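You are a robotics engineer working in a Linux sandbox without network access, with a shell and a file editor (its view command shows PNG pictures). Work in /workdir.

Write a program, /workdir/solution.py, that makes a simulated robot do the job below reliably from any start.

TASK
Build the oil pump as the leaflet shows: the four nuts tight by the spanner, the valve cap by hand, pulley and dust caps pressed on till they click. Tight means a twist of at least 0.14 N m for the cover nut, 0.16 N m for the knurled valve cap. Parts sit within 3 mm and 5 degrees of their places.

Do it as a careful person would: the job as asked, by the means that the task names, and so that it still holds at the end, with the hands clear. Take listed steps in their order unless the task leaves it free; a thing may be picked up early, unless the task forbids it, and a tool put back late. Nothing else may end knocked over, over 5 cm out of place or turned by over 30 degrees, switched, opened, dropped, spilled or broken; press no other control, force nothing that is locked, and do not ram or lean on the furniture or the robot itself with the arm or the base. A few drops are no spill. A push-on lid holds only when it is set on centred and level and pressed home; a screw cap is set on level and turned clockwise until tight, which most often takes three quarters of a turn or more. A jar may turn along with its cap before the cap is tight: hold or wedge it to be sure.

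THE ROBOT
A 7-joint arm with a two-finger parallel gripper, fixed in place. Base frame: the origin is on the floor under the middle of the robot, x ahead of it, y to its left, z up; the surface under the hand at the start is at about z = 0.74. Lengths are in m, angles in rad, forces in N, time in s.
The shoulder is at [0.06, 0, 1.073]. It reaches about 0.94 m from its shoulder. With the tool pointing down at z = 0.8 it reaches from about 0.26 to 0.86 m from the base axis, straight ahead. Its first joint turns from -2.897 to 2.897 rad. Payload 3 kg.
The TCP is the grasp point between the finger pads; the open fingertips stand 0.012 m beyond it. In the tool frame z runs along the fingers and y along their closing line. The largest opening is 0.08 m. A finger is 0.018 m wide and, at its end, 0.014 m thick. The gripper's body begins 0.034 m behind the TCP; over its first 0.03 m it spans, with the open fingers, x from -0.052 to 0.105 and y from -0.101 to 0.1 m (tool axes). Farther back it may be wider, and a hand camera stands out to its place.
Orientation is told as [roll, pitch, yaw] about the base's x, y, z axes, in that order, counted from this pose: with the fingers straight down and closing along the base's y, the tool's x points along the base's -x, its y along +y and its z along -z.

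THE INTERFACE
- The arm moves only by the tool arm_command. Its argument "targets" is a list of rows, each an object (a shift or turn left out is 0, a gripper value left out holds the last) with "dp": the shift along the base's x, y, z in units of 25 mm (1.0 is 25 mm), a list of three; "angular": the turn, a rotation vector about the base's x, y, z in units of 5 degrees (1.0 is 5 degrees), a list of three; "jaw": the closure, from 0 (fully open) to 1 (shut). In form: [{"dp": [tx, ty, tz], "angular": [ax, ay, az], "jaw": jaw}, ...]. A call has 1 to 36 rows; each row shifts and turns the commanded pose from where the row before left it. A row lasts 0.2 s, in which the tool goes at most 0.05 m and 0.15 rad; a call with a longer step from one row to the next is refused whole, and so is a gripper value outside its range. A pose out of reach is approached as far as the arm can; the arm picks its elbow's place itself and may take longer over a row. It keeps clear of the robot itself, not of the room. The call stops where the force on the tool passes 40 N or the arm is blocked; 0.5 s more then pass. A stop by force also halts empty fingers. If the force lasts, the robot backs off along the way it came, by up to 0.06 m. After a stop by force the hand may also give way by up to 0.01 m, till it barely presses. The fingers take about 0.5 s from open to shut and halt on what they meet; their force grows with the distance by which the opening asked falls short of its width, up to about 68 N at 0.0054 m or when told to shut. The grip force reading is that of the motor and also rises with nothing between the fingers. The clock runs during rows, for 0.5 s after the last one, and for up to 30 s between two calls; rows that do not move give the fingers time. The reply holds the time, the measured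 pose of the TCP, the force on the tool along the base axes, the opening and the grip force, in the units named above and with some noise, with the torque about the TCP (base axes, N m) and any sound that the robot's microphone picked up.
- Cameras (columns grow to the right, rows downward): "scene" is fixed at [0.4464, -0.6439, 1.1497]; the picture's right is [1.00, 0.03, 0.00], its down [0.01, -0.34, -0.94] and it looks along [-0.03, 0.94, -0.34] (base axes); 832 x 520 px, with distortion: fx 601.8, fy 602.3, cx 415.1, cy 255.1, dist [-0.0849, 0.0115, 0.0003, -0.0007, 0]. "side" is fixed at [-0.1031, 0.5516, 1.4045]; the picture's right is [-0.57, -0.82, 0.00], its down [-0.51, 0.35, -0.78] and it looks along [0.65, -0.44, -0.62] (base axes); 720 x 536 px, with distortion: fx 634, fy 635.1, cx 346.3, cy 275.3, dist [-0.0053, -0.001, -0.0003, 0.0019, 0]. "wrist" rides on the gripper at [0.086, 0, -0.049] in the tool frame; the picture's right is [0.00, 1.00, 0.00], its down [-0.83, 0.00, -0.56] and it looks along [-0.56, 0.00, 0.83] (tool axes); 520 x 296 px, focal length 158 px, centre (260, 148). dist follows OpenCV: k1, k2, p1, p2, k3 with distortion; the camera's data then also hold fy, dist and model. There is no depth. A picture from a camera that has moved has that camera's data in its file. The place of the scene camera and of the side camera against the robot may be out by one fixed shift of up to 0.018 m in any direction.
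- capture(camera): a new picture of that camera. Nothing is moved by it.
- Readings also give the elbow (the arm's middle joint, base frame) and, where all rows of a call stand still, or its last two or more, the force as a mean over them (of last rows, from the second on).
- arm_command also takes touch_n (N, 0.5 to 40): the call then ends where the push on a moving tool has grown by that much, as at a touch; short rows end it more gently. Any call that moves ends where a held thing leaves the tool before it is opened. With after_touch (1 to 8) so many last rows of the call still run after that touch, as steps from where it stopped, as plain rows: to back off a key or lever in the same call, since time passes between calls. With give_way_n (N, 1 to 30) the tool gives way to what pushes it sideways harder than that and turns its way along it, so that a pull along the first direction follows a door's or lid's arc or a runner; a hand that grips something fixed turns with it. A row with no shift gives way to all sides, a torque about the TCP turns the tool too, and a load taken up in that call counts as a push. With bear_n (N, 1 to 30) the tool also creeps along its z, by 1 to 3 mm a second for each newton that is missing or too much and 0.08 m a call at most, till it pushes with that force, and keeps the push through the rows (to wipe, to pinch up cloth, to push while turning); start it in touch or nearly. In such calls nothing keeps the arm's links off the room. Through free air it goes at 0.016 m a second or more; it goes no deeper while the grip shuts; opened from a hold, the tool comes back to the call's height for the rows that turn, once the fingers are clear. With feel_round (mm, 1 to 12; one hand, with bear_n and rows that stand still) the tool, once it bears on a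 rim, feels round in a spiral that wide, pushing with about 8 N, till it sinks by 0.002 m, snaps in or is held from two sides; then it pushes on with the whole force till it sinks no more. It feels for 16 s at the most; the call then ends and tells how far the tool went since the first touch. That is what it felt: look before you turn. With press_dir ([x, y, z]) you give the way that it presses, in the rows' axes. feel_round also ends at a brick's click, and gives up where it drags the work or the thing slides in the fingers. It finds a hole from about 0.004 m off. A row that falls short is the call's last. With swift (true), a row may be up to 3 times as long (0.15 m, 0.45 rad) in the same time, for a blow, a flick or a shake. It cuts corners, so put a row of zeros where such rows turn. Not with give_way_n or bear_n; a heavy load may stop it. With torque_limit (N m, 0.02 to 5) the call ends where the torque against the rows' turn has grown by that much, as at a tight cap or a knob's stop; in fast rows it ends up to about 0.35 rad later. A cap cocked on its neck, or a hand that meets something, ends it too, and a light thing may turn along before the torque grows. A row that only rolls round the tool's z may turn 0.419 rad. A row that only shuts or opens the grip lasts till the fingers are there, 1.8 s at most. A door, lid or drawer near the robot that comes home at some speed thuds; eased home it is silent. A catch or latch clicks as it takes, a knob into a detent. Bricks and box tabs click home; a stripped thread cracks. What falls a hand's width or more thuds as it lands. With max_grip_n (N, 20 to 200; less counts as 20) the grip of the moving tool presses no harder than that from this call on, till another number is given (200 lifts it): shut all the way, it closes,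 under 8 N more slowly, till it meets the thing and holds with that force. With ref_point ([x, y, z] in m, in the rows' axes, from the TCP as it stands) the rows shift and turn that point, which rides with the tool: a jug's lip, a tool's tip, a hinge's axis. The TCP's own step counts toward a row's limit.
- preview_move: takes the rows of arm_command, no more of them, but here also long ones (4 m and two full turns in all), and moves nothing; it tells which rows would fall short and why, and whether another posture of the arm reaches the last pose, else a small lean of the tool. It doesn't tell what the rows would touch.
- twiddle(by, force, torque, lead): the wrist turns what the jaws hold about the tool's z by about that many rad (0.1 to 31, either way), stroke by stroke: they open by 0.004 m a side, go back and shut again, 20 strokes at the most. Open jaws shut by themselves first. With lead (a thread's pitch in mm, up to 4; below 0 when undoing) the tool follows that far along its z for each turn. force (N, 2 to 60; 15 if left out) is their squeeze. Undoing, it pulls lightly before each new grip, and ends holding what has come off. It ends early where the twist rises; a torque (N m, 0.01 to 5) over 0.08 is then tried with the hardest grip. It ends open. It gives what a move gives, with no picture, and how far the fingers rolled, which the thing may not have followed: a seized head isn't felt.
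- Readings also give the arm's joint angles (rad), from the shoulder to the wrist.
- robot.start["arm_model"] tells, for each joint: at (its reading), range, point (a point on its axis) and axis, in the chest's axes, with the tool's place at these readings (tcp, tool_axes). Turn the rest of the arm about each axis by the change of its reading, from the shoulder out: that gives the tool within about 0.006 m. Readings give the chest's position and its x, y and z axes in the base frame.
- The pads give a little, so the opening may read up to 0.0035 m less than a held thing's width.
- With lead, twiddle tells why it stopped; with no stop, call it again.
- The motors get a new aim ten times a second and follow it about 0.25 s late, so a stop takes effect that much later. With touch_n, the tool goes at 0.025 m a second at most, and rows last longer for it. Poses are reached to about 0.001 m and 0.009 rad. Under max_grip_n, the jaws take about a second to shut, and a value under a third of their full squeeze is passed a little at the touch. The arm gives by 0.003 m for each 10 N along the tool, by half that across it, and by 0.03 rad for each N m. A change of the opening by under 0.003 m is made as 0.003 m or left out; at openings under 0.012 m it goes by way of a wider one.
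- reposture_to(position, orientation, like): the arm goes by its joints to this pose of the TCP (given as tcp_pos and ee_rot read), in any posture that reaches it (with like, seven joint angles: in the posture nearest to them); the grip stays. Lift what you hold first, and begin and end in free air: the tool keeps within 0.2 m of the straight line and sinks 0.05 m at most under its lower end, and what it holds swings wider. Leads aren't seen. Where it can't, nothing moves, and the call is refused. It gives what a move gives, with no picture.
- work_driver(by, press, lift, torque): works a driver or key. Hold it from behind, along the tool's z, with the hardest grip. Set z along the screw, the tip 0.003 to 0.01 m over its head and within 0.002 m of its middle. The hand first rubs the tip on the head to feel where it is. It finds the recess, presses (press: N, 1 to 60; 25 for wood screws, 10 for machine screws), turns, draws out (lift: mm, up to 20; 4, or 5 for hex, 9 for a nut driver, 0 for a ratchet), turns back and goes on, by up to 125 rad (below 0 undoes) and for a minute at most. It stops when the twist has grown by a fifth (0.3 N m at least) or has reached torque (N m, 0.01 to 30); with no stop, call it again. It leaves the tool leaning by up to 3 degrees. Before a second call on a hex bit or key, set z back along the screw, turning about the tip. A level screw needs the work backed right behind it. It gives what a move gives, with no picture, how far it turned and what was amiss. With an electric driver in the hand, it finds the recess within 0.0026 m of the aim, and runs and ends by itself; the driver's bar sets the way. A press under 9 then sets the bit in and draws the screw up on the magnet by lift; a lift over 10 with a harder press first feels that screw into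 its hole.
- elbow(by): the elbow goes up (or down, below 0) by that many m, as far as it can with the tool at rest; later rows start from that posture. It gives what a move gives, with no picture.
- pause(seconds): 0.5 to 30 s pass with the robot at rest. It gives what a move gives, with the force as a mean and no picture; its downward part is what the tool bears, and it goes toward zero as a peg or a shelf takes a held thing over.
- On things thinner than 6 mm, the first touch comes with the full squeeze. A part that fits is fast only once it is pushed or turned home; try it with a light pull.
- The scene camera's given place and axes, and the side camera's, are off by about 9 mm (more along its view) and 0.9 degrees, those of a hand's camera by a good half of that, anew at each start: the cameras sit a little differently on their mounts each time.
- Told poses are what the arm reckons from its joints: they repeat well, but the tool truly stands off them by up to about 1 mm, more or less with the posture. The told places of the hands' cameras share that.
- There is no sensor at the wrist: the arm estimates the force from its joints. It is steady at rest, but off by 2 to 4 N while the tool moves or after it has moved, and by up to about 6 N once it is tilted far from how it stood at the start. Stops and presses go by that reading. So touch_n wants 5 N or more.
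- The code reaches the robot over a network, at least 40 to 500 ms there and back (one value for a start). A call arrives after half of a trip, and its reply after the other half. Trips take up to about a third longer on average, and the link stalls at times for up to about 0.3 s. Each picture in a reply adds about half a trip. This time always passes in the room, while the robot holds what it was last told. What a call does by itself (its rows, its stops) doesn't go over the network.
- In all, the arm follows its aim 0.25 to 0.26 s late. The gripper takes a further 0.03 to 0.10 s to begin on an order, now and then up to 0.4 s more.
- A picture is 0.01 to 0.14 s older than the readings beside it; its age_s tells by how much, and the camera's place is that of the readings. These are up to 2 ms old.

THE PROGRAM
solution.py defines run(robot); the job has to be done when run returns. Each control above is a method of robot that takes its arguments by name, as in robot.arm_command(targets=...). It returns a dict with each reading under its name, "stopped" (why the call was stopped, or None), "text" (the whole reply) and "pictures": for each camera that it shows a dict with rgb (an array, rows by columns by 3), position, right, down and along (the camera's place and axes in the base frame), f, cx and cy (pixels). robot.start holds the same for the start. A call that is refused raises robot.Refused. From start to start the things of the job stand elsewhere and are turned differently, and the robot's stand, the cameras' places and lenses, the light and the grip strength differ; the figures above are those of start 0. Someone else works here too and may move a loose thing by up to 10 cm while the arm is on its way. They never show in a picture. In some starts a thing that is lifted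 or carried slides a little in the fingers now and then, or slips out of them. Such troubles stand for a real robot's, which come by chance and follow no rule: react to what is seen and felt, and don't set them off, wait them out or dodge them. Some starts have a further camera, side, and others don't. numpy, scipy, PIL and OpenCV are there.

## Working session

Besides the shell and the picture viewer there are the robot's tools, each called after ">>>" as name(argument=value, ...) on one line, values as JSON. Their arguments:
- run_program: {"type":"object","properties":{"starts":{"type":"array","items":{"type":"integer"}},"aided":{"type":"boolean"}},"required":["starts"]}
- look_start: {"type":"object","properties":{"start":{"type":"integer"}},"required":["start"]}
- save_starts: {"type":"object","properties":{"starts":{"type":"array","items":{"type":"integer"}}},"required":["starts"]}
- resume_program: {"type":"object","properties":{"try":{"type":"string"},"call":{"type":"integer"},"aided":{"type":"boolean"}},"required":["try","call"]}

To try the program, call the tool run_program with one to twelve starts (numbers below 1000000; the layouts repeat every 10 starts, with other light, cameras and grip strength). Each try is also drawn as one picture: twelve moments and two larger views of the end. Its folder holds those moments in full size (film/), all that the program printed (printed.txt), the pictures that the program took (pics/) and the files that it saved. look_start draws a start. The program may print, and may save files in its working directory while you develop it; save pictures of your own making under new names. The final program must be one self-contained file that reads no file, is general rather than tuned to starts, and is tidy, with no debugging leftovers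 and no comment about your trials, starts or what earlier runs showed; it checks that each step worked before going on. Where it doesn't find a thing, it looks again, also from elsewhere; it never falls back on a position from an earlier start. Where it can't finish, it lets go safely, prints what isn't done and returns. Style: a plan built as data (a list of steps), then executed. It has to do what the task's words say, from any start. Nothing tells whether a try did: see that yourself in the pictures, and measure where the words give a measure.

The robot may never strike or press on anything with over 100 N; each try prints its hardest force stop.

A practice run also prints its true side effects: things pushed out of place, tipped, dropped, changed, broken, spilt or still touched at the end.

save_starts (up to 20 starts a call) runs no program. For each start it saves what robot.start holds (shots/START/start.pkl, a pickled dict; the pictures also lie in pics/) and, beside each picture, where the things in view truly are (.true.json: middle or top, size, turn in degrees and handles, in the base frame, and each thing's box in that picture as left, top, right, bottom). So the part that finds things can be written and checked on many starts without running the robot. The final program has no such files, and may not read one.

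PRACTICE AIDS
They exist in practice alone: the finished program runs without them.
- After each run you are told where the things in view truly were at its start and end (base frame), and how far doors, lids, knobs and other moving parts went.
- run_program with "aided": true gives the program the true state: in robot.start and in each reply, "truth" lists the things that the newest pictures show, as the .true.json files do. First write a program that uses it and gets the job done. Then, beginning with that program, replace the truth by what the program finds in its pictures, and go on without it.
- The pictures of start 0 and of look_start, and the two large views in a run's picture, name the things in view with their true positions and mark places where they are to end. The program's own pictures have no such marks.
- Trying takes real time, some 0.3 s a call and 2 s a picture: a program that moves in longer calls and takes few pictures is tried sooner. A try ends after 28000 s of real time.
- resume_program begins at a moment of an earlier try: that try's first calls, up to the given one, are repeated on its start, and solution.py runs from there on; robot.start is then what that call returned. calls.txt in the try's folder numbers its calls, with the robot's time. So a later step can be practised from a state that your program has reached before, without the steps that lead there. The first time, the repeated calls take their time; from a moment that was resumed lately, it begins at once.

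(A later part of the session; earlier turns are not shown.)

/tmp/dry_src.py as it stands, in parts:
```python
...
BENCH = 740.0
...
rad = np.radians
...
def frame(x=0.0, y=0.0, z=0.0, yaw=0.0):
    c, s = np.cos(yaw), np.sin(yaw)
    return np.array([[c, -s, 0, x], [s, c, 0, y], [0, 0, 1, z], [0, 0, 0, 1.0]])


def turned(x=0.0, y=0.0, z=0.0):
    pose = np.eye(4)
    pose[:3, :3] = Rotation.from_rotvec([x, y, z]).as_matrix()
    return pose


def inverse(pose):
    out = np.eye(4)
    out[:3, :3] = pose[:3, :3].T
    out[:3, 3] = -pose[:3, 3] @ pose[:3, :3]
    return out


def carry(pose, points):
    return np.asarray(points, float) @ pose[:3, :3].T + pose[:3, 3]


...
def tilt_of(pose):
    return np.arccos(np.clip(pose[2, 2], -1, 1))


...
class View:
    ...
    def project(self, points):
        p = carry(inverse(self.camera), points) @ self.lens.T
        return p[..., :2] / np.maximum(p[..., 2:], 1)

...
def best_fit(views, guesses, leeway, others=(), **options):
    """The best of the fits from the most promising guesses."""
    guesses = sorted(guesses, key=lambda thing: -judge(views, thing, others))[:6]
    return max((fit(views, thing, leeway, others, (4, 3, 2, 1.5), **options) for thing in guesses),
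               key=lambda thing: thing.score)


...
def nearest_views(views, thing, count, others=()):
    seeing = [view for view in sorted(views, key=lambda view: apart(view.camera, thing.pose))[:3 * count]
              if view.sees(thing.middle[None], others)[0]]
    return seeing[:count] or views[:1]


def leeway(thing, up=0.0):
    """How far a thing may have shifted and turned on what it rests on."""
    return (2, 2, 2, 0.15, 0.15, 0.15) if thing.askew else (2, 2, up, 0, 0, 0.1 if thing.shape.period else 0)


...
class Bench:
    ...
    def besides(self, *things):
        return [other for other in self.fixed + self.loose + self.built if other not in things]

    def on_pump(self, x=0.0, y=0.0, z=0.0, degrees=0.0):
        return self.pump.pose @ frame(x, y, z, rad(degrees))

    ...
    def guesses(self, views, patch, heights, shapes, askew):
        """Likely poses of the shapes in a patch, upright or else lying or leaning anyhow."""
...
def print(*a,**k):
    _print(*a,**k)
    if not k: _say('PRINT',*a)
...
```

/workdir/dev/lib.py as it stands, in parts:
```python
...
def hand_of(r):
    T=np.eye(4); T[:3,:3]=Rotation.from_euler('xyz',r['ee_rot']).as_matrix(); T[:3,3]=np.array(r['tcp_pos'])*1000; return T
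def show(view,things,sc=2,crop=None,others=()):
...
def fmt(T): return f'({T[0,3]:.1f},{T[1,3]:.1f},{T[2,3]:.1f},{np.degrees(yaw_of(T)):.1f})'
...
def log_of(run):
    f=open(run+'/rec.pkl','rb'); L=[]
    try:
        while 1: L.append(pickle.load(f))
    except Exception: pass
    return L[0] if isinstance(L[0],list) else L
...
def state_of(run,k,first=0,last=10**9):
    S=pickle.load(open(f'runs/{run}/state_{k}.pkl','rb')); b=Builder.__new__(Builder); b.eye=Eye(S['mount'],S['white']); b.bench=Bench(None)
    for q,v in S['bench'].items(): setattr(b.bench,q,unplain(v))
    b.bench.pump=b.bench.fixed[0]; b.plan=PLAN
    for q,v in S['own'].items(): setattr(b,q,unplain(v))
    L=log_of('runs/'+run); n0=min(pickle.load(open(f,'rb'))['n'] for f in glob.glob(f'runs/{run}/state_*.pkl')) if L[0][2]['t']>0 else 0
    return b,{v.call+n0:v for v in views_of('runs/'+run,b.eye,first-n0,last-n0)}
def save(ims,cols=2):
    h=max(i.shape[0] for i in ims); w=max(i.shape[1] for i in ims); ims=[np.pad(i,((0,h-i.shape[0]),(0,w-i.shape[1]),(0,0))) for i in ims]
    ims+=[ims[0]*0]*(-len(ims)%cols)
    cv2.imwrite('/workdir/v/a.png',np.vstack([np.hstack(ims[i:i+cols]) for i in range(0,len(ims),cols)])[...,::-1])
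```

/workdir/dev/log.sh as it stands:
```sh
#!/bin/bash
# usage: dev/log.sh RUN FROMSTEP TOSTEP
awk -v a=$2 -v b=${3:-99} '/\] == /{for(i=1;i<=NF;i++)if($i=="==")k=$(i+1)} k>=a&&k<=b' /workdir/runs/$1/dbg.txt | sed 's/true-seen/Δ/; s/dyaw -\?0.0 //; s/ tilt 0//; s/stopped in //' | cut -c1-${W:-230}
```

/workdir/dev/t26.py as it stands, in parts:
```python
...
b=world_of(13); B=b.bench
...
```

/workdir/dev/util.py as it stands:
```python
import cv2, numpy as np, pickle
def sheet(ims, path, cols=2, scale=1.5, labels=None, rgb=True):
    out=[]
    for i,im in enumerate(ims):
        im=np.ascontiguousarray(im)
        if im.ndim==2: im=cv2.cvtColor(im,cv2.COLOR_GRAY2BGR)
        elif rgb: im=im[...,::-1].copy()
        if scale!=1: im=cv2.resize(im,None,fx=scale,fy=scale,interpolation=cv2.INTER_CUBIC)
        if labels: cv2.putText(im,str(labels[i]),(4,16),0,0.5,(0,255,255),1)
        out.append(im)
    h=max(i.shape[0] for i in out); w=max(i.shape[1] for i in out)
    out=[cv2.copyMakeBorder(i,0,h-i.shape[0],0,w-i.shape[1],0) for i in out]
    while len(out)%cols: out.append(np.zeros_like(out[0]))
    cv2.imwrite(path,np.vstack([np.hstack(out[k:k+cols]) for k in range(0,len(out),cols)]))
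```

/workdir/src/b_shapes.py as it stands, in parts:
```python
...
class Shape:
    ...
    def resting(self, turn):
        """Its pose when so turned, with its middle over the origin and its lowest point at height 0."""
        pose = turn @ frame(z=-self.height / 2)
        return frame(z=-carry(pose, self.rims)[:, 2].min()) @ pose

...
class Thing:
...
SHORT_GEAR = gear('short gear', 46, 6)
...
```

View /workdir/runs/047_start47/film.png

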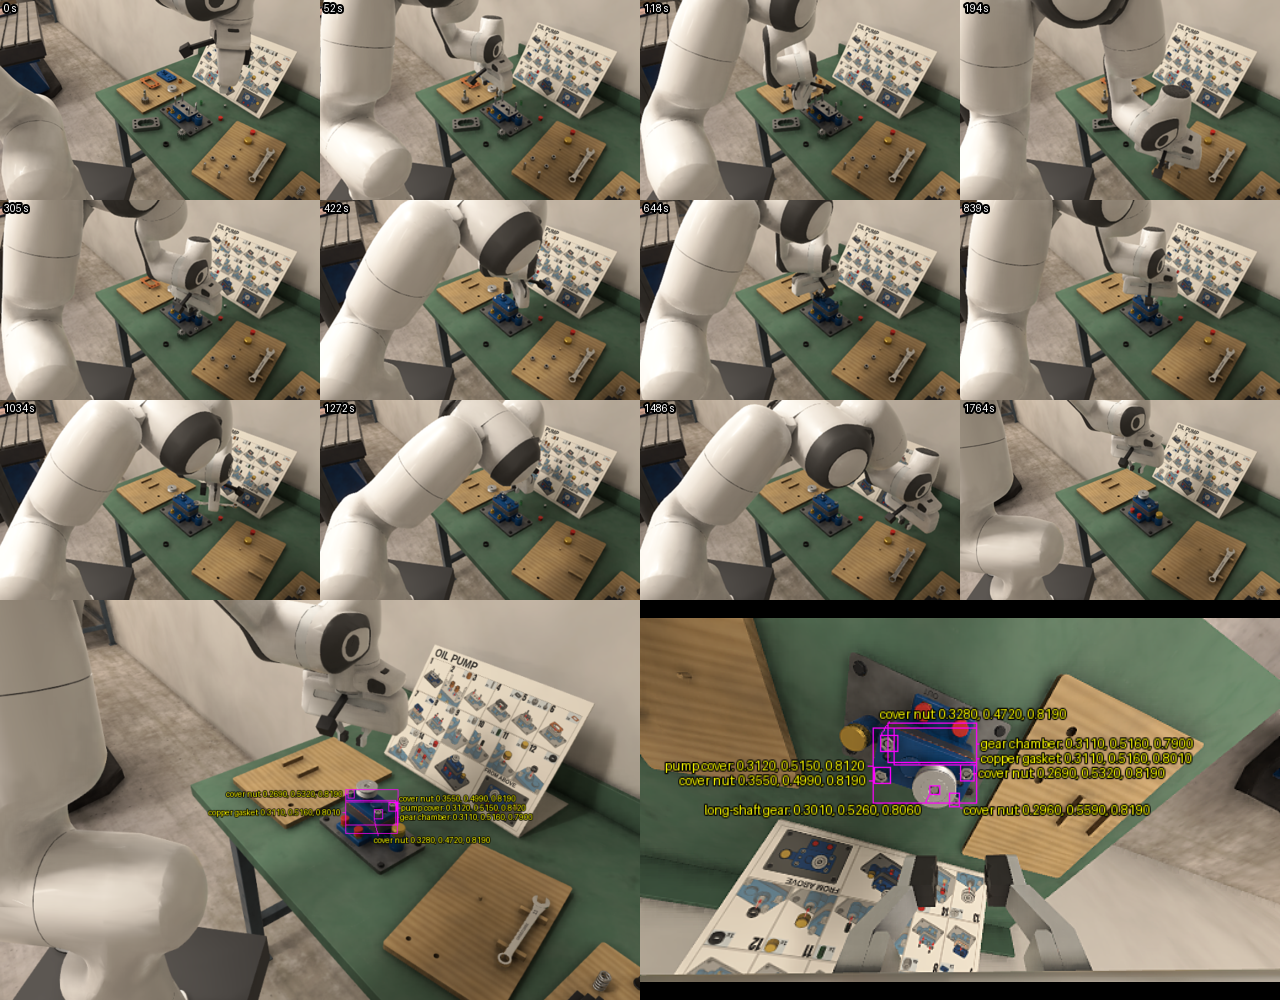

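```bash
cd /workdir; W=210 dev/log.sh 047_start48 0 | grep -v "^\[.*hold seen" | tail -62; W=210 dev/log.sh 047_start47 0 1
```

```text
[109 t179] took (42.1,112.1,0.0|-14.7) 1.10 Δ [-0.3, -0.1, 0.0] hand (41.8,112.1,40.3|150.5|0.2,-0.2) hold (0.2,0.0,-23.9|-165.0) w16.6
[116 t190] lowered True (-14.8,0.0,30.9|14.8) [1.  0.2 0.2]
[122 t198] seated True (-15.0,0.0,22.0|14.8) 1.13 Δ [0.3, -0.1, 0.0]
[122 t198] == 3 set in a bush (15, 0) cpu 32 real 208
[124 t201] visit bush 1 (-118.3,-225.2,0.0|-0.0) 1.15 Δ [0.5, 0.1, 0.0]
[124 t201] grasp (-118.3,-225.2,24.5|-165.0) -> (15.0,0.0,55.5|-180.0)
[133 t213] took (-118.5,-225.2,0.0|-0.0) 1.03 Δ [0.6, 0.0, 0.0] hand (-118.4,-225.0,40.5|-165.0) hold (0.1,0.0,-24.8|165.0) w16.2
[137 t221] lowered True (15.0,0.1,31.4|-15.3) [1.3 1.  1.3]
[143 t228] seated True (15.0,0.0,22.0|-15.3) 1.13 Δ [0.0, 0.1, 0.0]
[143 t228] == 4 set in a dowel (-42, 0) cpu 32 real 226
[145 t231] visit dowel 1 (192.4,-103.0,4.0|-0.0) 1.24 Δ [-0.6, -0.7, 0.0]
[145 t231] grasp (192.4,-103.0,43.0|135.0) -> (-42.0,0.0,67.0|90.0)
[152 t241] took (192.6,-103.0,4.0|-0.0) 1.12 Δ [-0.7, -0.5, 0.0] hand (192.2,-103.4,59.0|135.2) hold (-0.4,0.0,-38.5|-135.0) w6.8
[157 t250] lowered True (-41.9,-0.1,28.2|-45.3) [-0.4  1.4  1.9]
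[163 t257] seated True (-42.0,0.0,28.0|-45.3) 0.73 Δ [0.4, -0.2, 0.0]
[163 t257] == 5 set in a dowel (42, 0) cpu 32 real 241
[165 t260] visit dowel 1 (244.5,-104.1,4.0|-0.0) 1.24 Δ [-0.7, -0.1, 0.0]
[165 t260] grasp (244.5,-104.1,43.0|135.0) -> (42.0,0.0,67.0|90.0)
[172 t269] took (244.5,-104.3,4.0|-0.0) 1.15 Δ [-0.6, 0.0, 0.0] hand (244.5,-104.8,59.2|135.1) hold (0.2,0.0,-39.9|-135.0) w6.8
[177 t279] lowered True (42.3,-0.0,27.8|-44.9) [-0.3  1.5  1. ]
[183 t284] seated True (42.0,0.0,28.0|-44.9) 0.78 Δ [-0.1, -0.8, 0.0]
[183 t284] == 6 set on the chamber (0, 0) cpu 32 real 256
[185 t288] visit chamber 1 (-302.7,-112.4,14.0|1.7) 0.98 Δ [0.2, -0.0, 0.0] dyaw 0.3
[185 t288] grasp (-302.7,-112.4,30.0|-178.3) -> (0.0,0.0,56.0|180.0)
[193 t300] took (-302.8,-112.5,14.0|1.7) 0.98 Δ [0.4, 0.0, 0.0] dyaw 0.3 hand (-302.3,-112.9,45.6|-178.4) hold (-0.1,0.0,-15.9|-180.0) w57.8
[197 t311] lowered True (-0.5,0.3,39.8|-0.1) [-0.5  1.1 -3.8]
[203 t318] seated True (0.0,0.0,40.0|0.0) 0.90 Δ [-0.4, 0.5, 0.0]
[203 t318] == 7 set in the long gear (-15, 0) cpu 33 real 276
[205 t320] visit long gear 1 (0.9,-81.1,0.0|-3.7) 1.09 Δ [0.4, -0.5, 0.0] dyaw -0.3
[205 t320] grasp (0.9,-81.1,72.0|161.3) -> (-15.0,0.0,99.0|165.0)
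[212 t330] took (0.8,-81.1,0.0|-3.7) 0.93 Δ [0.4, -0.6, 0.0] dyaw -0.3 hand (0.7,-81.6,87.4|161.2) hold (0.2,0.0,-71.6|-165.0) w10.6
[216 t338] lowered True (-14.6,0.1,27.9|-0.2) [-0.1  1.6 -0.9]
[222 t345] seated True (-15.0,0.0,27.0|30.0) 1.03 Δ [0.3, -0.1, 0.0]
[222 t345] == 8 set in the short gear (15, 0) cpu 33 real 290
[224 t348] PRINT the short gear has left its place
[242 t364] searched (-29.0,76.9,23.0|45.0) missing [] last ('short gear', '(1.4,1.6,77.4|-90.2|-1.0,91.3)', np.float64(0.68)) cpu 39
[242 t364] visit short gear 0 (-28.4,76.7,0.0|34.4) 0.00 Δ [17.5, 111.1, -6.0] dyaw 0.6 tilt 90
[250 t378] visit short gear 3 (1.2,2.2,76.5|-90.5|-1.2,92.1) 0.53 Δ [65.4, 201.1, -58.6] dyaw 5.4 tilt 90
[250 t378] grasp None
[257 t390] took (1.0,2.1,77.2|-90.3|-0.9,92.0) 0.48 Δ [65.6, 201.0, -59.4] dyaw 5.3 tilt 90 hand (1.7,-40.4,79.2|90.5|-0.1,-42.1) hold (0.2,0.0,-71.6|-165.0) w18.0
[257 t390] PRINT set in the short gear: the fingers did not close well on the short gear
[266 t405] visit short gear 3 (0.6,2.1,75.6|-96.5|-10.9,91.3) 0.48 Δ [65.9, 200.7, -57.8] dyaw 11.5 tilt 90
[266 t405] grasp None
[273 t416] took (0.3,2.1,76.6|-98.9|-14.7,90.8) 0.42 Δ [66.1, 200.6, -58.8] dyaw 13.8 tilt 90 hand (1.0,-40.4,79.0|89.5|2.6,-41.9) hold (0.2,0.0,-71.6|-165.0) w18.0
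[273 t416] PRINT set in the short gear: the fingers did not close well on the short gear
[282 t428] visit short gear 3 (-0.5,2.3,73.6|-100.2|-17.7,89.5) 0.49 Δ [66.3, 200.0, -56.1] dyaw -14.8 tilt 90
[282 t428] grasp None
[290 t441] took (-0.5,2.3,73.7|-101.8|-20.4,89.0) 0.44 Δ [66.3, 200.1, -56.1] dyaw -13.2 tilt 90 hand (0.4,-39.5,75.7|90.5|1.8,-41.3) hold (0.2,0.0,-71.6|-165.0) w18.0
[290 t441] PRINT set in the short gear: the fingers did not close well on the short gear
[299 t451] PRINT the short gear has left its place
[317 t468] searched (-0.0,-20.7,73.1|45.0) missing [] last ('short gear', '(-1.4,5.7,75.7|-91.0|-1.1,84.4)', np.float64(0.73)) cpu 47
[317 t468] visit short gear 0 (-1.2,2.5,73.5|-82.8|8.6,91.2) 0.45 Δ [66.4, 199.6, -55.9] dyaw -2.2 tilt 90
[325 t485] PRINT the short gear has left its place
[343 t502] searched (-1.5,-17.2,77.9|45.0) missing [] last ('short gear', '(-3.3,7.8,87.6|-86.7|4.9,82.9)', np.float64(0.73)) cpu 54
[343 t502] visit short gear 0 (-2.5,3.8,78.6|-85.1|8.5,88.2) 0.43 Δ [67.2, 197.1, -62.2] dyaw 0.1 tilt 90
[349 t514] PRINT the short gear has left its place
[367 t531] searched (-3.3,-15.1,90.4|45.0) missing [('short gear', [([-95.0, 168.0, 17.0], 90)])] last ('nut', '(-53.9,-151.5,0.0|44.8)', np.float64(1.09)) cpu 61
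[367 t531] visit short gear 0 (-1.1,6.4,87.8|-76.1|26.6,76.8) 0.17 Δ [65.3, 194.8, -74.3] dyaw -9.0 tilt 90
[415 t589] searched (15.0,-10.0,0.0|0.0) missing [('short gear', [([-95.0, 168.0, 17.0], 90)])] last ('nut', '(-53.9,-151.5,0.0|44.8)', np.float64(1.09)) cpu 82
[415 t589] PRINT set in the short gear: no short gear is to be seen
[415 t589] PRINT not done: set in the short gear
[416 t611] end real 459 MB 308
[0 t0] == 0 look round (0, 0) cpu 0 real 0
[68 t67] == 1 move parts out of the corners of the pump (0, 0) cpu 28 real 116
[70 t96] visit bush 1 (-47.5,-50.9,10.0|0.0) 1.15 Δ [0.6, -0.1, 0.0]
[75 t106] dbg take TypeError("'NoneType' object is not subscriptable")
[75 t106] PRINT move parts out of the corners of the pump: the fingers met something on their way to the bush
[78 t111] visit bush 1 (-47.6,-51.0,10.0|0.0) 1.15 Δ [0.8, -0.1, 0.0]
[83 t120]    stop: row 4: touch   z35.4 [0.8, -0.5, 1.7] w23.6
[85 t122] took (-47.5,-50.8,10.0|0.0) 1.01 Δ [0.6, -0.2, 0.0] hand (-51.6,-53.6,52.0|-142.6|-0.1,9.8) hold (-0.6,-0.0,-25.9|142.5|-6.1,7.9) w16.4
[87 t127] hold seen [0.5, -0.1, -0.8] [0.2, -0.6, 0.0] 0.96 TRUE in hand [-0.0, 0.6, 0.2] w16.4 
[90 t131] put down (-53.6,136.2,0.0|-0.1) hand (-57.3,132.8,40.4|-142.6|-0.1,9.9)
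```

```bash
cd /workdir; W=230 dev/log.sh 047_start48 0 2 | head -20; python3 - <<'E'
import sys; sys.path.insert(0,'dev')
from lib import *
L=log_of('runs/047_start48'); b,_=state_of('047_start48',2,0,0); I=inverse(b.bench.pump.pose); last=None
for i,(n,k,r) in enumerate(L[:243]):
    for u in r.get('truth') or []:
        if 'short' in u['name']:
            c=(carry(I,np.array(u['centre'])*1000).round().tolist(),u['tilt'])
            if c!=last: print(i,n,r.get('t'),c); last=c
            lastseen=i
    if r.get('heard'): print(i,r['heard'])
E
```

```text
[0 t0] == 0 look round (0, 0) cpu 0 real 0
[68 t79] == 1 move parts out of the corners of the pump (0, 0) cpu 27 real 131
[70 t108] visit bush 1 (61.9,31.8,10.0|-0.0) 1.13 Δ [0.4, 0.8, 0.0]
[77 t122] took (61.9,31.8,10.0|-0.0) 1.01 Δ [0.4, 0.8, 0.0] hand (64.0,36.1,50.4|-112.2|0.2,-9.9) hold (0.9,0.0,-25.1|112.5|9.2,-3.8) w16.4
[79 t125] hold seen [2.2, 0.0, -2.3] [-0.1, 4.2, 0.0] 1.06 TRUE in hand [0.3, -0.1, -0.1] w16.4 
[82 t130] put down (41.9,112.2,0.0|-14.7) hand (45.4,116.5,39.4|-127.6|-0.2,-10.0)
[84 t135] visit nut 1 (52.7,-43.5,10.0|18.4) 1.30 Δ [0.2, -0.5, -0.5] dyaw 1.6
[93 t150] took (52.8,-43.5,10.0|19.1) 1.09 Δ [0.0, -0.4, -0.5] dyaw 0.9 hand (61.5,-46.7,41.4|161.7|-0.2,-20.0) hold (3.3,-0.0,-17.8|-142.5|-12.2,-15.9) w12.1
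[95 t154] hold seen [0.9, -0.0, -0.4] [-0.0, 4.8, 0.0] 1.22 TRUE in hand [0.9, 0.3, -0.3] dyaw -8.8 tilt 1 w12.1 
[98 t159] put down (-53.9,-151.5,0.0|44.8) hand (-45.0,-150.5,33.6|-172.7|0.1,-19.9)
[98 t159] == 2 set in a bush (-15, 0) cpu 31 real 186
[102 t169] visit bush 1 (42.0,112.0,0.0|-14.7) 1.16 Δ [-0.2, -0.1, 0.0]
[102 t169] grasp (42.0,112.0,24.5|150.3) -> (-15.0,0.0,55.5|180.0)
[109 t179] took (42.1,112.1,0.0|-14.7) 1.10 Δ [-0.3, -0.1, 0.0] hand (41.8,112.1,40.3|150.5|0.2,-0.2) hold (0.2,0.0,-23.9|-165.0) w16.6
[111 t183] hold seen [1.2, 0.0, -0.7] [0.0, -0.5, 0.0] 0.80 TRUE in hand [0.3, 0.4, -0.1] w16.6 
[116 t190] lowered True (-14.8,0.0,30.9|14.8) [1.  0.2 0.2]
[122 t198] seated True (-15.0,0.0,22.0|14.8) 1.13 Δ [0.3, -0.1, 0.0]
0 start 0.0 ([-29.0, 76.0, 23.0], 0)
119 arm_command 195.8 ([-83.0, 151.0, 21.0], 124)
120 capture None ([-94.0, 167.0, 18.0], 91)
121 arm_command 197.9 ([-95.0, 168.0, 17.0], 90)
```

```bash
cd /workdir; python3 - <<'E'
import sys; sys.path.insert(0,'dev')
from lib import *
L=log_of('runs/047_start48'); b,V=state_of('047_start48',2,98,125); I=inverse(b.bench.pump.pose); last=None
for i,(n,k,r) in enumerate(L[:125]):
    if i>=98:
        s=[(carry(I,np.array(u['centre'])*1000).round().tolist(),u['tilt']) for u in r.get('truth') or [] if 'short' in u['name']]
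        print(i,n,r.get('t'),fmt(I@hand_of(r)) if 'tcp_pos' in r else '',r.get('contact_force'),len(k.get('targets',[])),s)
save([V[c].picture for c in sorted(V)][-4:])
E
```

```text
98 arm_command 158.9 (-45.0,-150.5,33.6,-172.7) [1.2, 2.1, 0.5] 1 [([-29.0, 76.0, 23.0], 0)]
99 arm_command 160.7 (-45.5,-149.7,220.0,-172.7) [-0.5, 0.6, -1.0] 5 [([-29.0, 76.0, 23.0], 0)]
100 reposture_to 165.2 (-45.2,-150.1,220.0,-172.7) [1.5, 0.5, -0.4] 0 [([-29.0, 76.0, 23.0], 0)]
101 arm_command 169.4 (21.3,178.9,62.9,107.7) [0.8, 1.3, 0.8] 17 [([-29.0, 76.0, 23.0], 0)]
102 capture None  None 0 [([-29.0, 76.0, 23.0], 0)]
103 arm_command 170.7 (21.3,178.9,63.2,107.7) [0.8, 1.4, 1.0] 1 [([-29.0, 76.0, 23.0], 0)]
104 arm_command 173.6 (42.9,111.5,48.4,150.4) [-0.3, 1.6, 1.1] 10 [([-29.0, 76.0, 23.0], 0)]
105 capture None  None 0 [([-29.0, 76.0, 23.0], 0)]
106 arm_command 175.1 (41.7,112.1,34.3,150.4) [-0.1, 0.9, 1.1] 2 [([-29.0, 76.0, 23.0], 0)]
107 arm_command 176.7 (42.2,111.9,23.9,150.4) [1.1, 0.6, 1.7] 4 [([-29.0, 76.0, 23.0], 0)]
108 arm_command 178.5 (42.2,111.9,24.0,150.4) [1.1, 0.6, 1.5] 2 [([-29.0, 76.0, 23.0], 0)]
109 arm_command 179.4 (41.8,112.1,40.3,150.5) [0.8, 0.7, -0.2] 1 [([-29.0, 76.0, 23.0], 0)]
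110 arm_command 182.7 (-14.9,-0.3,76.0,179.8) [0.7, 1.1, 1.9] 13 [([-29.0, 76.0, 23.0], 0)]
111 capture None  None 0 [([-29.0, 76.0, 23.0], 0)]
112 arm_command 184.3 (-15.0,-0.3,68.6,179.8) [0.6, 0.8, 1.2] 2 [([-29.0, 76.0, 23.0], 0)]
113 arm_command 185.6 (-14.1,-0.4,67.9,-179.7) [0.1, 1.0, 0.8] 3 [([-29.0, 76.0, 23.0], 0)]
114 arm_command 186.9 (-15.3,0.2,68.2,-179.7) [0.7, 0.6, 0.5] 3 [([-29.0, 76.0, 23.0], 0)]
115 arm_command 188.2 (-14.2,0.2,67.2,179.8) [0.7, 0.9, 0.2] 3 [([-29.0, 76.0, 23.0], 0)]
116 arm_command 190.1 (-14.6,0.1,54.8,179.8) [1.0, 0.2, 0.2] 6 [([-29.0, 76.0, 23.0], 0)]
117 arm_command 191.4 (-14.6,0.1,55.0,179.8) [1.2, 0.0, 0.5] 2 [([-29.0, 76.0, 23.0], 0)]
118 arm_command 192.5 (-14.6,0.2,69.3,179.8) [1.2, 0.5, 0.2] 1 [([-29.0, 76.0, 23.0], 0)]
119 arm_command 195.8 (-53.6,76.5,79.8,117.1) [0.2, 0.1, 1.0] 13 [([-83.0, 151.0, 21.0], 124)]
120 capture None  None 0 [([-94.0, 167.0, 18.0], 91)]
121 arm_command 197.9 (-26.0,21.7,110.2,117.1) [1.0, 1.1, 0.5] 5 [([-95.0, 168.0, 17.0], 90)]
122 capture None  None 0 [([-95.0, 168.0, 17.0], 90)]
123 arm_command 200.9 (-174.2,-182.2,63.1,142.9) [0.7, 0.9, -0.4] 10 [([-95.0, 168.0, 17.0], 90)]
124 capture None  None 0 [([-95.0, 168.0, 17.0], 90)]
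```

View /workdir/v/a.png

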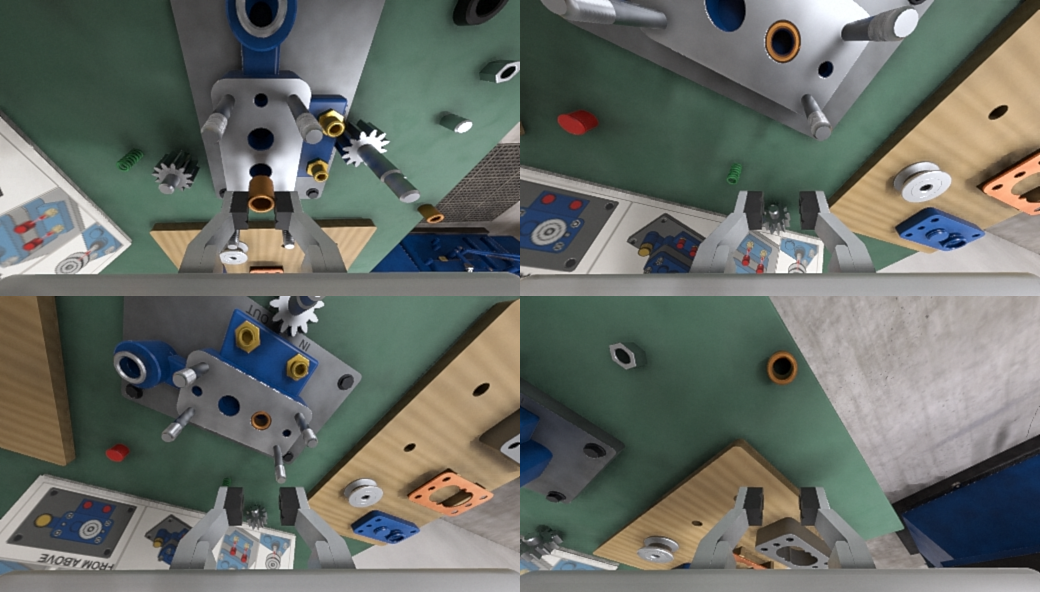

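```bash
cd /workdir; cat > dev/t27.py <<'E'
from lib import *
b,V=state_of('047_start48',8,368,415); B=b.bench; I=inverse(B.pump.pose); V=list(V.values())
print([(t.shape.name,fmt(I@t.pose)) for t in B.fixed])
B.loose=[t for t in B.loose if t.shape is not SHORT_GEAR]
c=B.on_pump(-95,168,17)
G=[Thing(SHORT_GEAR,frame(*c[:2,3],BENCH)@SHORT_GEAR.resting(frame(yaw=rad(a))@turned(y=np.pi/2)),0,True) for a in range(0,360,10)]
vs=nearest_views(V,G[0],5,[B.pump]); print([fmt(I@v.camera) for v in vs])
t=best_fit(vs,G,leeway(G[0]),B.besides()); print(fmt(I@t.pose),t.score,carry(I,t.middle))
save([show(v,[t],5,300) for v in vs]+[show(v,[],5)[:0] if 0 else cv2.getRectSubPix(cv2.resize(v.picture,None,fx=5,fy=5,interpolation=cv2.INTER_CUBIC),(300,300),tuple(float(q) for q in (v.project(t.middle)+.5)*5)) for v in vs],5)
g=B.guesses(V,(B.on_pump(-87,100),102,110),(0,10,14),[SHORT_GEAR],True)
for u in sorted(g,key=lambda u:-u.score)[:12]: print(carry(I,u.middle).round(),round(np.degrees(tilt_of(u.pose))),round(u.score,2))
E
python3 dev/t27.py
```

```text
[('pump', '(0.0,0.0,0.0,0.0)'), ('wide board', '(-260.5,-6.0,0.0,1.7)'), ('narrow board', '(267.6,20.1,0.0,-1.4)'), ('leaflet', '(0.0,224.6,0.0,2.9)')]
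['(-52.0,83.5,182.4,-178.7)', '(-181.9,76.0,181.6,-179.0)', '(-187.8,-16.0,181.6,-178.8)', '(-262.3,11.2,181.6,-179.2)', '(84.2,83.9,181.8,-178.7)']
(-81.0,149.5,16.2,122.4) 0.7845744157038576 [-94.73 167.93  16.79]
[-177.  207.   33.] 0 0.22
[ 3. 16. 37.] 25 0.21
[-21.  22.  33.] 50 0.19
[-105.  202.   21.] 90 0.19
[ 1. 16. 29.] 105 0.19
[-177.  203.   37.] 0 0.19
[-12.   5.  33.] 0 0.19
[-89. 158.  33.] 25 0.18
[-101.  160.   21.] 90 0.18
[-93. 166.  23.] 50 0.18
[-11.  -8.  31.] 90 0.18
[-95. 168.  19.] 105 0.18
```

View /workdir/v/a.png

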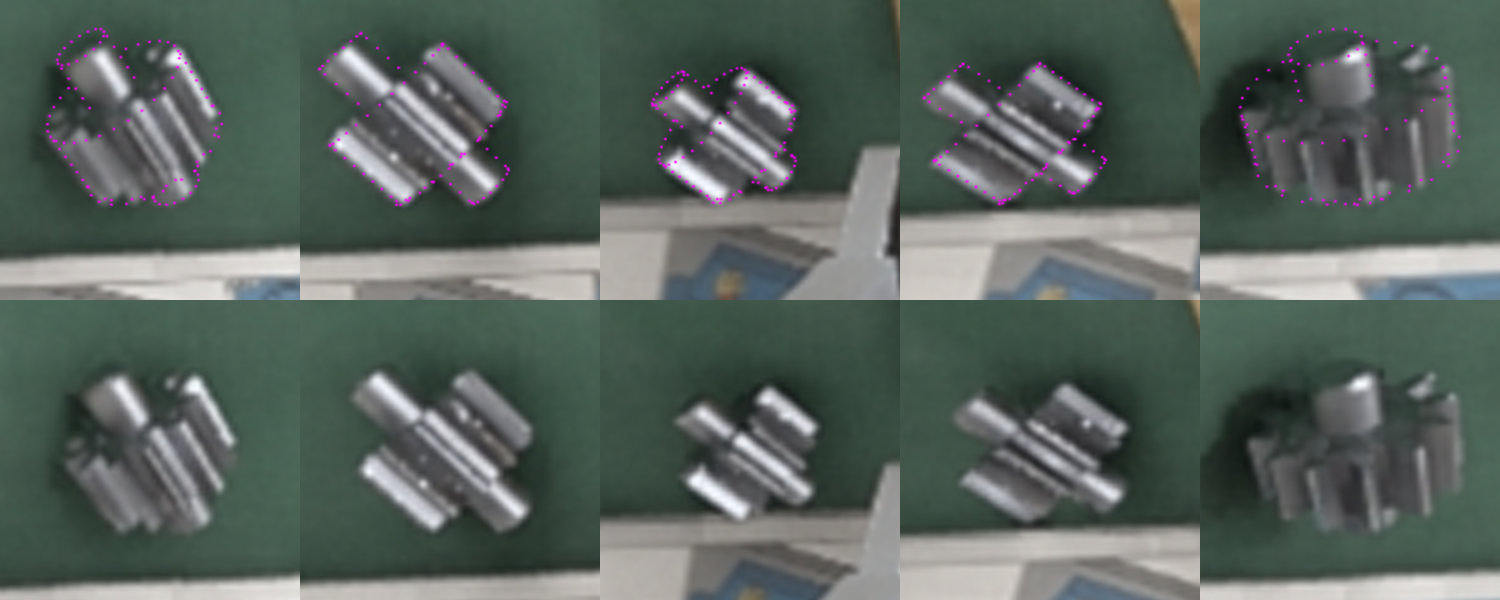

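```bash
cd /workdir; f(){ W=200 dev/log.sh $1 $2 $3 | grep -v "hold seen\|grasp None\|dbg take\|window\|row [0-9]*: touch"; }; f 047_start44 10 10; f 047_start45 11 14 | grep -A8 -B4 "slipped"; f 047_start500 4 4 | head -12;  f 047_start500 11 11; f 047_start500 20 22
```

```text
[240 t362] == 10 set on the cover (0, 0) cpu 32 real 334
[242 t365] visit cover 1 (-289.0,53.4,14.0|-4.3) 1.07 Δ [1.7, -0.2, -0.5] dyaw 0.1
[242 t365] grasp (-289.0,53.4,29.6|175.7|0.0,-12.0) -> (0.0,0.0,77.6|180.0|0.0,-12.0)
[249 t375] took (-289.2,53.8,14.0|-4.3) 0.83 Δ [1.6, -0.6, -0.5] dyaw 0.1 hand (-289.3,53.0,46.0|175.8|-0.1,-11.9) hold (-3.9,0.0,-15.4|-180.0|-0.0,-12.0) w57.7
[250 t377]    stop: row 7: the held thing left the tool   z70.7 [-2.5, 0.8, -1.2] w0.0
[250 t377] PRINT set on the cover: the part has slipped out of the fingers
[269 t395] searched (-194.0,35.8,54.8|-2.9) missing [] last ('cover', '(-238.1,42.5,14.0|-3.2)', np.float64(1.08)) cpu 33
[271 t399] visit cover 1 (-237.8,42.8,14.0|-3.1) 1.08 Δ [0.8, -0.6, -0.5] dyaw -0.1
[271 t399] grasp (-237.8,42.8,28.0|176.9) -> (0.0,0.0,76.0|180.0)
[278 t410] took (-237.8,42.8,14.0|-3.1) 0.93 Δ [0.9, -0.7, -0.5] dyaw -0.1 hand (-238.0,42.6,43.5|176.8) hold (-0.4,0.0,-14.2|-180.0) w57.7
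[282 t420] lowered True (-0.3,0.2,61.9|0.2) [-1.8  1.1 -5.1]
[288 t427] seated True (0.0,0.0,62.0|0.4) 1.03 Δ [0.1, -0.8, -0.5] dyaw -0.7
[597 t1065] visit nut 1 (275.9,-67.3,14.0|9.9) 1.25 Δ [-0.3, -0.5, -0.5] dyaw -2.0
[597 t1065] grasp (275.9,-67.3,28.4|159.9) -> (42.0,-19.0,95.6|135.0)
[604 t1076] took (275.8,-67.3,14.0|9.6) 1.22 Δ [-0.3, -0.5, -0.5] dyaw -1.7 hand (275.7,-67.3,44.1|159.5) hold (0.0,0.0,-14.6|-150.0) w12.3
[605 t1080]    stop: row 11: the held thing left the tool   z76.4 [2.2, -1.4, 2.0] w0.0
[605 t1080] PRINT run down a nut: the part has slipped out of the fingers
[624 t1101] searched (107.8,-32.3,61.8|-8.1) missing [] last ('nut', '(126.9,-39.7,0.0|11.6)', np.float64(1.09)) cpu 37
[626 t1105] visit nut 1 (127.1,-39.3,0.0|10.6) 1.28 Δ [0.3, -0.3, -0.5] dyaw -1.7
[633 t1118] took (127.1,-39.5,0.0|10.8) 1.27 Δ [0.4, -0.3, -0.5] dyaw -1.9 hand (130.6,-39.7,30.8|175.6) hold (3.6,0.0,-15.2|-165.0) w13.7
[638 t1126] put down (137.7,-127.1,0.0|14.8) hand (141.1,-127.4,31.2|179.8|0.0,0.2)
[640 t1130] visit nut 1 (137.2,-127.1,0.0|15.3) 1.14 Δ [0.1, -1.1, -0.5] dyaw -1.4
[640 t1130] grasp (137.2,-127.1,14.4|165.3) -> (42.0,-19.0,95.6|135.0)
[647 t1141] took (137.4,-127.1,0.0|15.1) 1.19 Δ [0.0, -0.9, -0.5] dyaw -1.2 hand (136.9,-127.3,30.4|165.2) hold (-0.1,0.0,-14.8|-150.0) w12.3
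[697 t1250] wound False
[202 t278] == 4 set in a dowel (-42, 0) cpu 34 real 262
[204 t280] visit dowel 1 (247.4,-128.2,4.0|0.0) 1.21 Δ [-0.0, 0.0, 0.0]
[204 t280] grasp (247.4,-128.2,43.0|120.0) -> (-42.0,0.0,67.0|90.0)
[212 t291] took (247.5,-128.2,4.0|0.0) 1.15 Δ [-0.0, 0.1, 0.0] hand (247.4,-128.2,58.6|120.0) hold (-0.2,0.0,-38.6|-120.0) w6.7
[214 t296] INJECTED drop of dowel row 10 of 23 None
[214 t296] PRINT set in a dowel: the part has slipped out of the fingers
[233 t310] searched (75.2,-51.5,44.4|-17.6|-0.2,0.1) missing [] last ('dowel', '(-14.8,-67.5,12.7|0.9|-0.1,85.1)', np.float64(0.7)) cpu 41
[239 t323] visit dowel 3 (-14.2,-68.2,15.2|5.2|0.2,97.9) 0.56 Δ [3.8, -66.7, 1.7] tilt 90
[239 t323] PRINT set in a dowel: there is no room to take the dowel
[246 t332] visit dowel 3 (-15.9,-68.9,16.3|5.6|0.3,96.3) 0.55 Δ [4.2, -68.5, -0.0] tilt 90
[246 t332] PRINT set in a dowel: there is no room to take the dowel
[246 t332] FAILED 4 set in a dowel
[621 t879] == 11 run down a nut (42, 19) cpu 99 real 679
[625 t885] visit nut 1 (162.0,-29.9,0.0|-4.0) 1.26 Δ [0.6, -0.2, -0.5] dyaw -2.9
[625 t885] grasp (162.0,-29.9,14.4|146.0) -> (42.0,19.0,95.6|165.0)
[632 t894] took (161.9,-30.0,0.0|-5.3) 1.19 Δ [0.7, -0.3, -0.5] dyaw -1.6 hand (161.7,-30.4,30.7|144.5) hold (-0.2,0.0,-14.6|-150.0) w12.4
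[634 t897] INJECTED drop of nut row 2 of 12 None
[634 t897] PRINT run down a nut: the part has slipped out of the fingers
[653 t913] searched (116.9,-12.3,69.8|2.0|0.2,-0.1) missing [] last ('nut', '(131.7,-5.7,0.0|27.9)', np.float64(0.52)) cpu 104
[655 t920] PRINT the nut has left its place
[673 t934] searched (131.7,-5.7,5.5|90.1) missing [] last ('nut', '(-74.1,5.5,22.4|-0.0)', np.float64(0.74)) cpu 107
[673 t934] visit nut 0 (131.5,-5.7,0.0|42.6) 0.36 Δ [-0.7, -1.7, 0.5] dyaw 25.5 tilt 90
[679 t945] PRINT the nut has left its place
[697 t960] searched (-74.1,5.5,27.9|90.1) missing [('nut', [([243.0, -78.0, 19.0], 0), ([294.0, -73.0, 19.0], 0), ([133.0, -6.0, 6.0], 90), ([290.0, -24.0, 19.0], 0)])] last ('dowel', '(19.3,-67.1,17.
[697 t960] visit nut 0 (-73.7,6.0,20.0|31.0) 0.11 Δ [-12.8, -206.9, -19.5] dyaw -22.9 tilt 90
[699 t966] visit nut 1 (242.5,-78.5,14.0|3.6) 1.27 Δ [0.3, -0.8, -0.5] dyaw 1.5
[699 t966] grasp (242.5,-78.5,28.4|93.6) -> (42.0,19.0,95.6|165.0)
[706 t975] took (242.7,-78.6,14.0|3.8) 1.19 Δ [0.4, -0.6, -0.5] dyaw 1.3 hand (242.5,-79.3,44.4|93.7|0.3,-0.2) hold (-0.2,0.0,-14.5|-90.0) w12.4
[758 t1072] wound False
[762 t1076] seated True (42.0,19.0,74.3|8.2) 1.12 Δ [0.4, -0.1, 0.2] dyaw -0.1
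[775 t1096] == 20 put the spanner back (0, 0) cpu 112 real 833
[777 t1101] INJECTED drop of spanner row 11 of 23 None
[777 t1101] PRINT put the spanner back: the part has slipped out of the fingers
[796 t1116] searched (223.9,37.9,53.9|128.9) missing [('seal', [([146.0, 98.0, 5.0], 0)])] last ('nut', '(131.2,-5.7,0.0|31.0)', np.float64(0.58)) cpu 132
[802 t1142] visit spanner 3 (186.4,44.2,11.7|136.8|-1.6,2.1) 1.00 
[812 t1158] took (186.5,44.3,11.3|136.8|-2.1,2.1) 1.03  hand (183.6,46.3,41.3|160.1|-0.4,20.0) hold (1.5,0.4,-13.9|-23.4|6.3,-16.3) w13.2
[817 t1167] put down (137.7,-151.1,0.0|136.9) hand (135.3,-149.7,37.5|160.1|-0.4,19.9)
[819 t1171] PRINT the spanner has left its place
[832 t1182]    stop:   ['out of reach, approached as far as the arm can'] z124.8 [1.1, 1.2, 1.7] w28.1
[832 t1182] searched (137.7,-151.1,4.4|90.1) missing [('spanner', []), ('seal', [([144.0, 98.0, 5.0], 0)])] last ('nut', '(131.2,-5.7,0.0|31.0)', np.float64(0.58)) cpu 135
[832 t1182] dbg visit TypeError("object of type 'NoneType' has no len()")
[832 t1182] PRINT put the spanner back: the arm was stopped on its way: out of reach, approached as far as the arm can
[834 t1187]    stop:   ['out of reach, approached as far as the arm can'] z150.0 [-2.5, 0.9, -1.8] w28.1
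[834 t1187] searched (15.0,-10.0,0.0|0.0) missing [('spanner', []), ('seal', [([144.0, 98.0, 5.0], 0)])] last ('nut', '(131.2,-5.7,0.0|31.0)', np.float64(0.58)) cpu 135
[834 t1187] PRINT put the spanner back: the arm was stopped on its way: out of reach, approached as far as the arm can
[834 t1187] FAILED 20 put the spanner back
[834 t1187] PRINT FAILED 20
[835 t1188] == 21 set in the piston (81.7, 0) cpu 135 real 915
[836 t1189]    stop:   ['out of reach, approached as far as the arm can'] z198.1 [0.9, 2.1, -1.6] w28.1
[839 t1197] visit piston 1 (-93.6,-126.3,0.0|0.0) 1.19 Δ [0.4, 0.0, 0.0]
[845 t1202] visit dowel 3 (19.3,-68.4,19.6|179.6|-0.0,94.3) 0.58 Δ [5.6, -74.9, -4.0] tilt 90
[845 t1202] grasp (-93.6,-126.3,21.0|180.0) -> (81.7,0.0,66.5|150.0)
[854 t1215] visit dowel 3 (18.7,-68.6,20.2|179.7|-0.0,95.0) 0.58 Δ [5.8, -75.5, -4.4] tilt 90
[859 t1223] took (-93.7,-126.3,0.0|0.0) 1.13 Δ [0.4, -0.1, 0.0] hand (-94.1,-126.3,36.7|-180.0) hold (-0.3,0.0,-21.1|-180.0) w10.5
[861 t1229] INJECTED drop of piston row 18 of 19 None
[861 t1229] PRINT set in the piston: the part has slipped out of the fingers
[866 t1234] seated True (81.7,0.0,20.0|-29.8) 1.10 Δ [209.5, -83.5, -22.0] tilt 90
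[866 t1234] == 22 set in the spring (81.7, 0) cpu 135 real 942
[868 t1237] visit spring 1 (285.1,26.3,14.0|0.0) 1.16 Δ [0.6, -1.0, -0.5]
[868 t1237] grasp (285.1,26.3,41.0|120.0) -> (81.7,0.0,67.0|150.0)
[876 t1247] took (285.4,26.9,14.0|0.0) 0.95 Δ [-0.1, -0.8, -0.5] hand (285.5,27.0,57.3|119.9|-0.2,-0.2) hold (0.4,0.0,-26.6|-120.0) w10.5
[878 t1252] INJECTED drop of spring row 12 of 15 None
[878 t1252] PRINT set in the spring: the part has slipped out of the fingers
[883 t1258] seated False (82.3,-1.5,51.5|30.3|-1.3,1.3) 0.10 Δ [43.6, 25.2, -48.0] tilt 90
[901 t1273] searched (81.8,0.2,64.9|30.2|-0.0,0.3) missing [('spanner', []), ('spring', [([57.0, 42.0, 15.0], 90)])] last ('dowel', '(-17.3,-67.4,15.8|0.2|0.0,91.2)', np.float64(0.72)) cpu 160
[949 t1347] searched (15.0,-10.0,0.0|0.0) missing [('spring', [([57.0, 42.0, 15.0], 90)])] last ('spanner', '(141.9,-152.3,0.0|160.4)', np.float64(1.06)) cpu 180
[949 t1347] PRINT set in the spring: no spring is to be seen
[998 t1417] searched (15.0,-10.0,0.0|0.0) missing [('spring', [([57.0, 42.0, 15.0], 90)])] last ('spanner', '(141.9,-152.3,0.0|160.4)', np.float64(1.06)) cpu 196
[998 t1417] PRINT set in the spring: no spring is to be seen
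[998 t1417] FAILED 22 set in the spring
[998 t1417] PRINT FAILED 22
```

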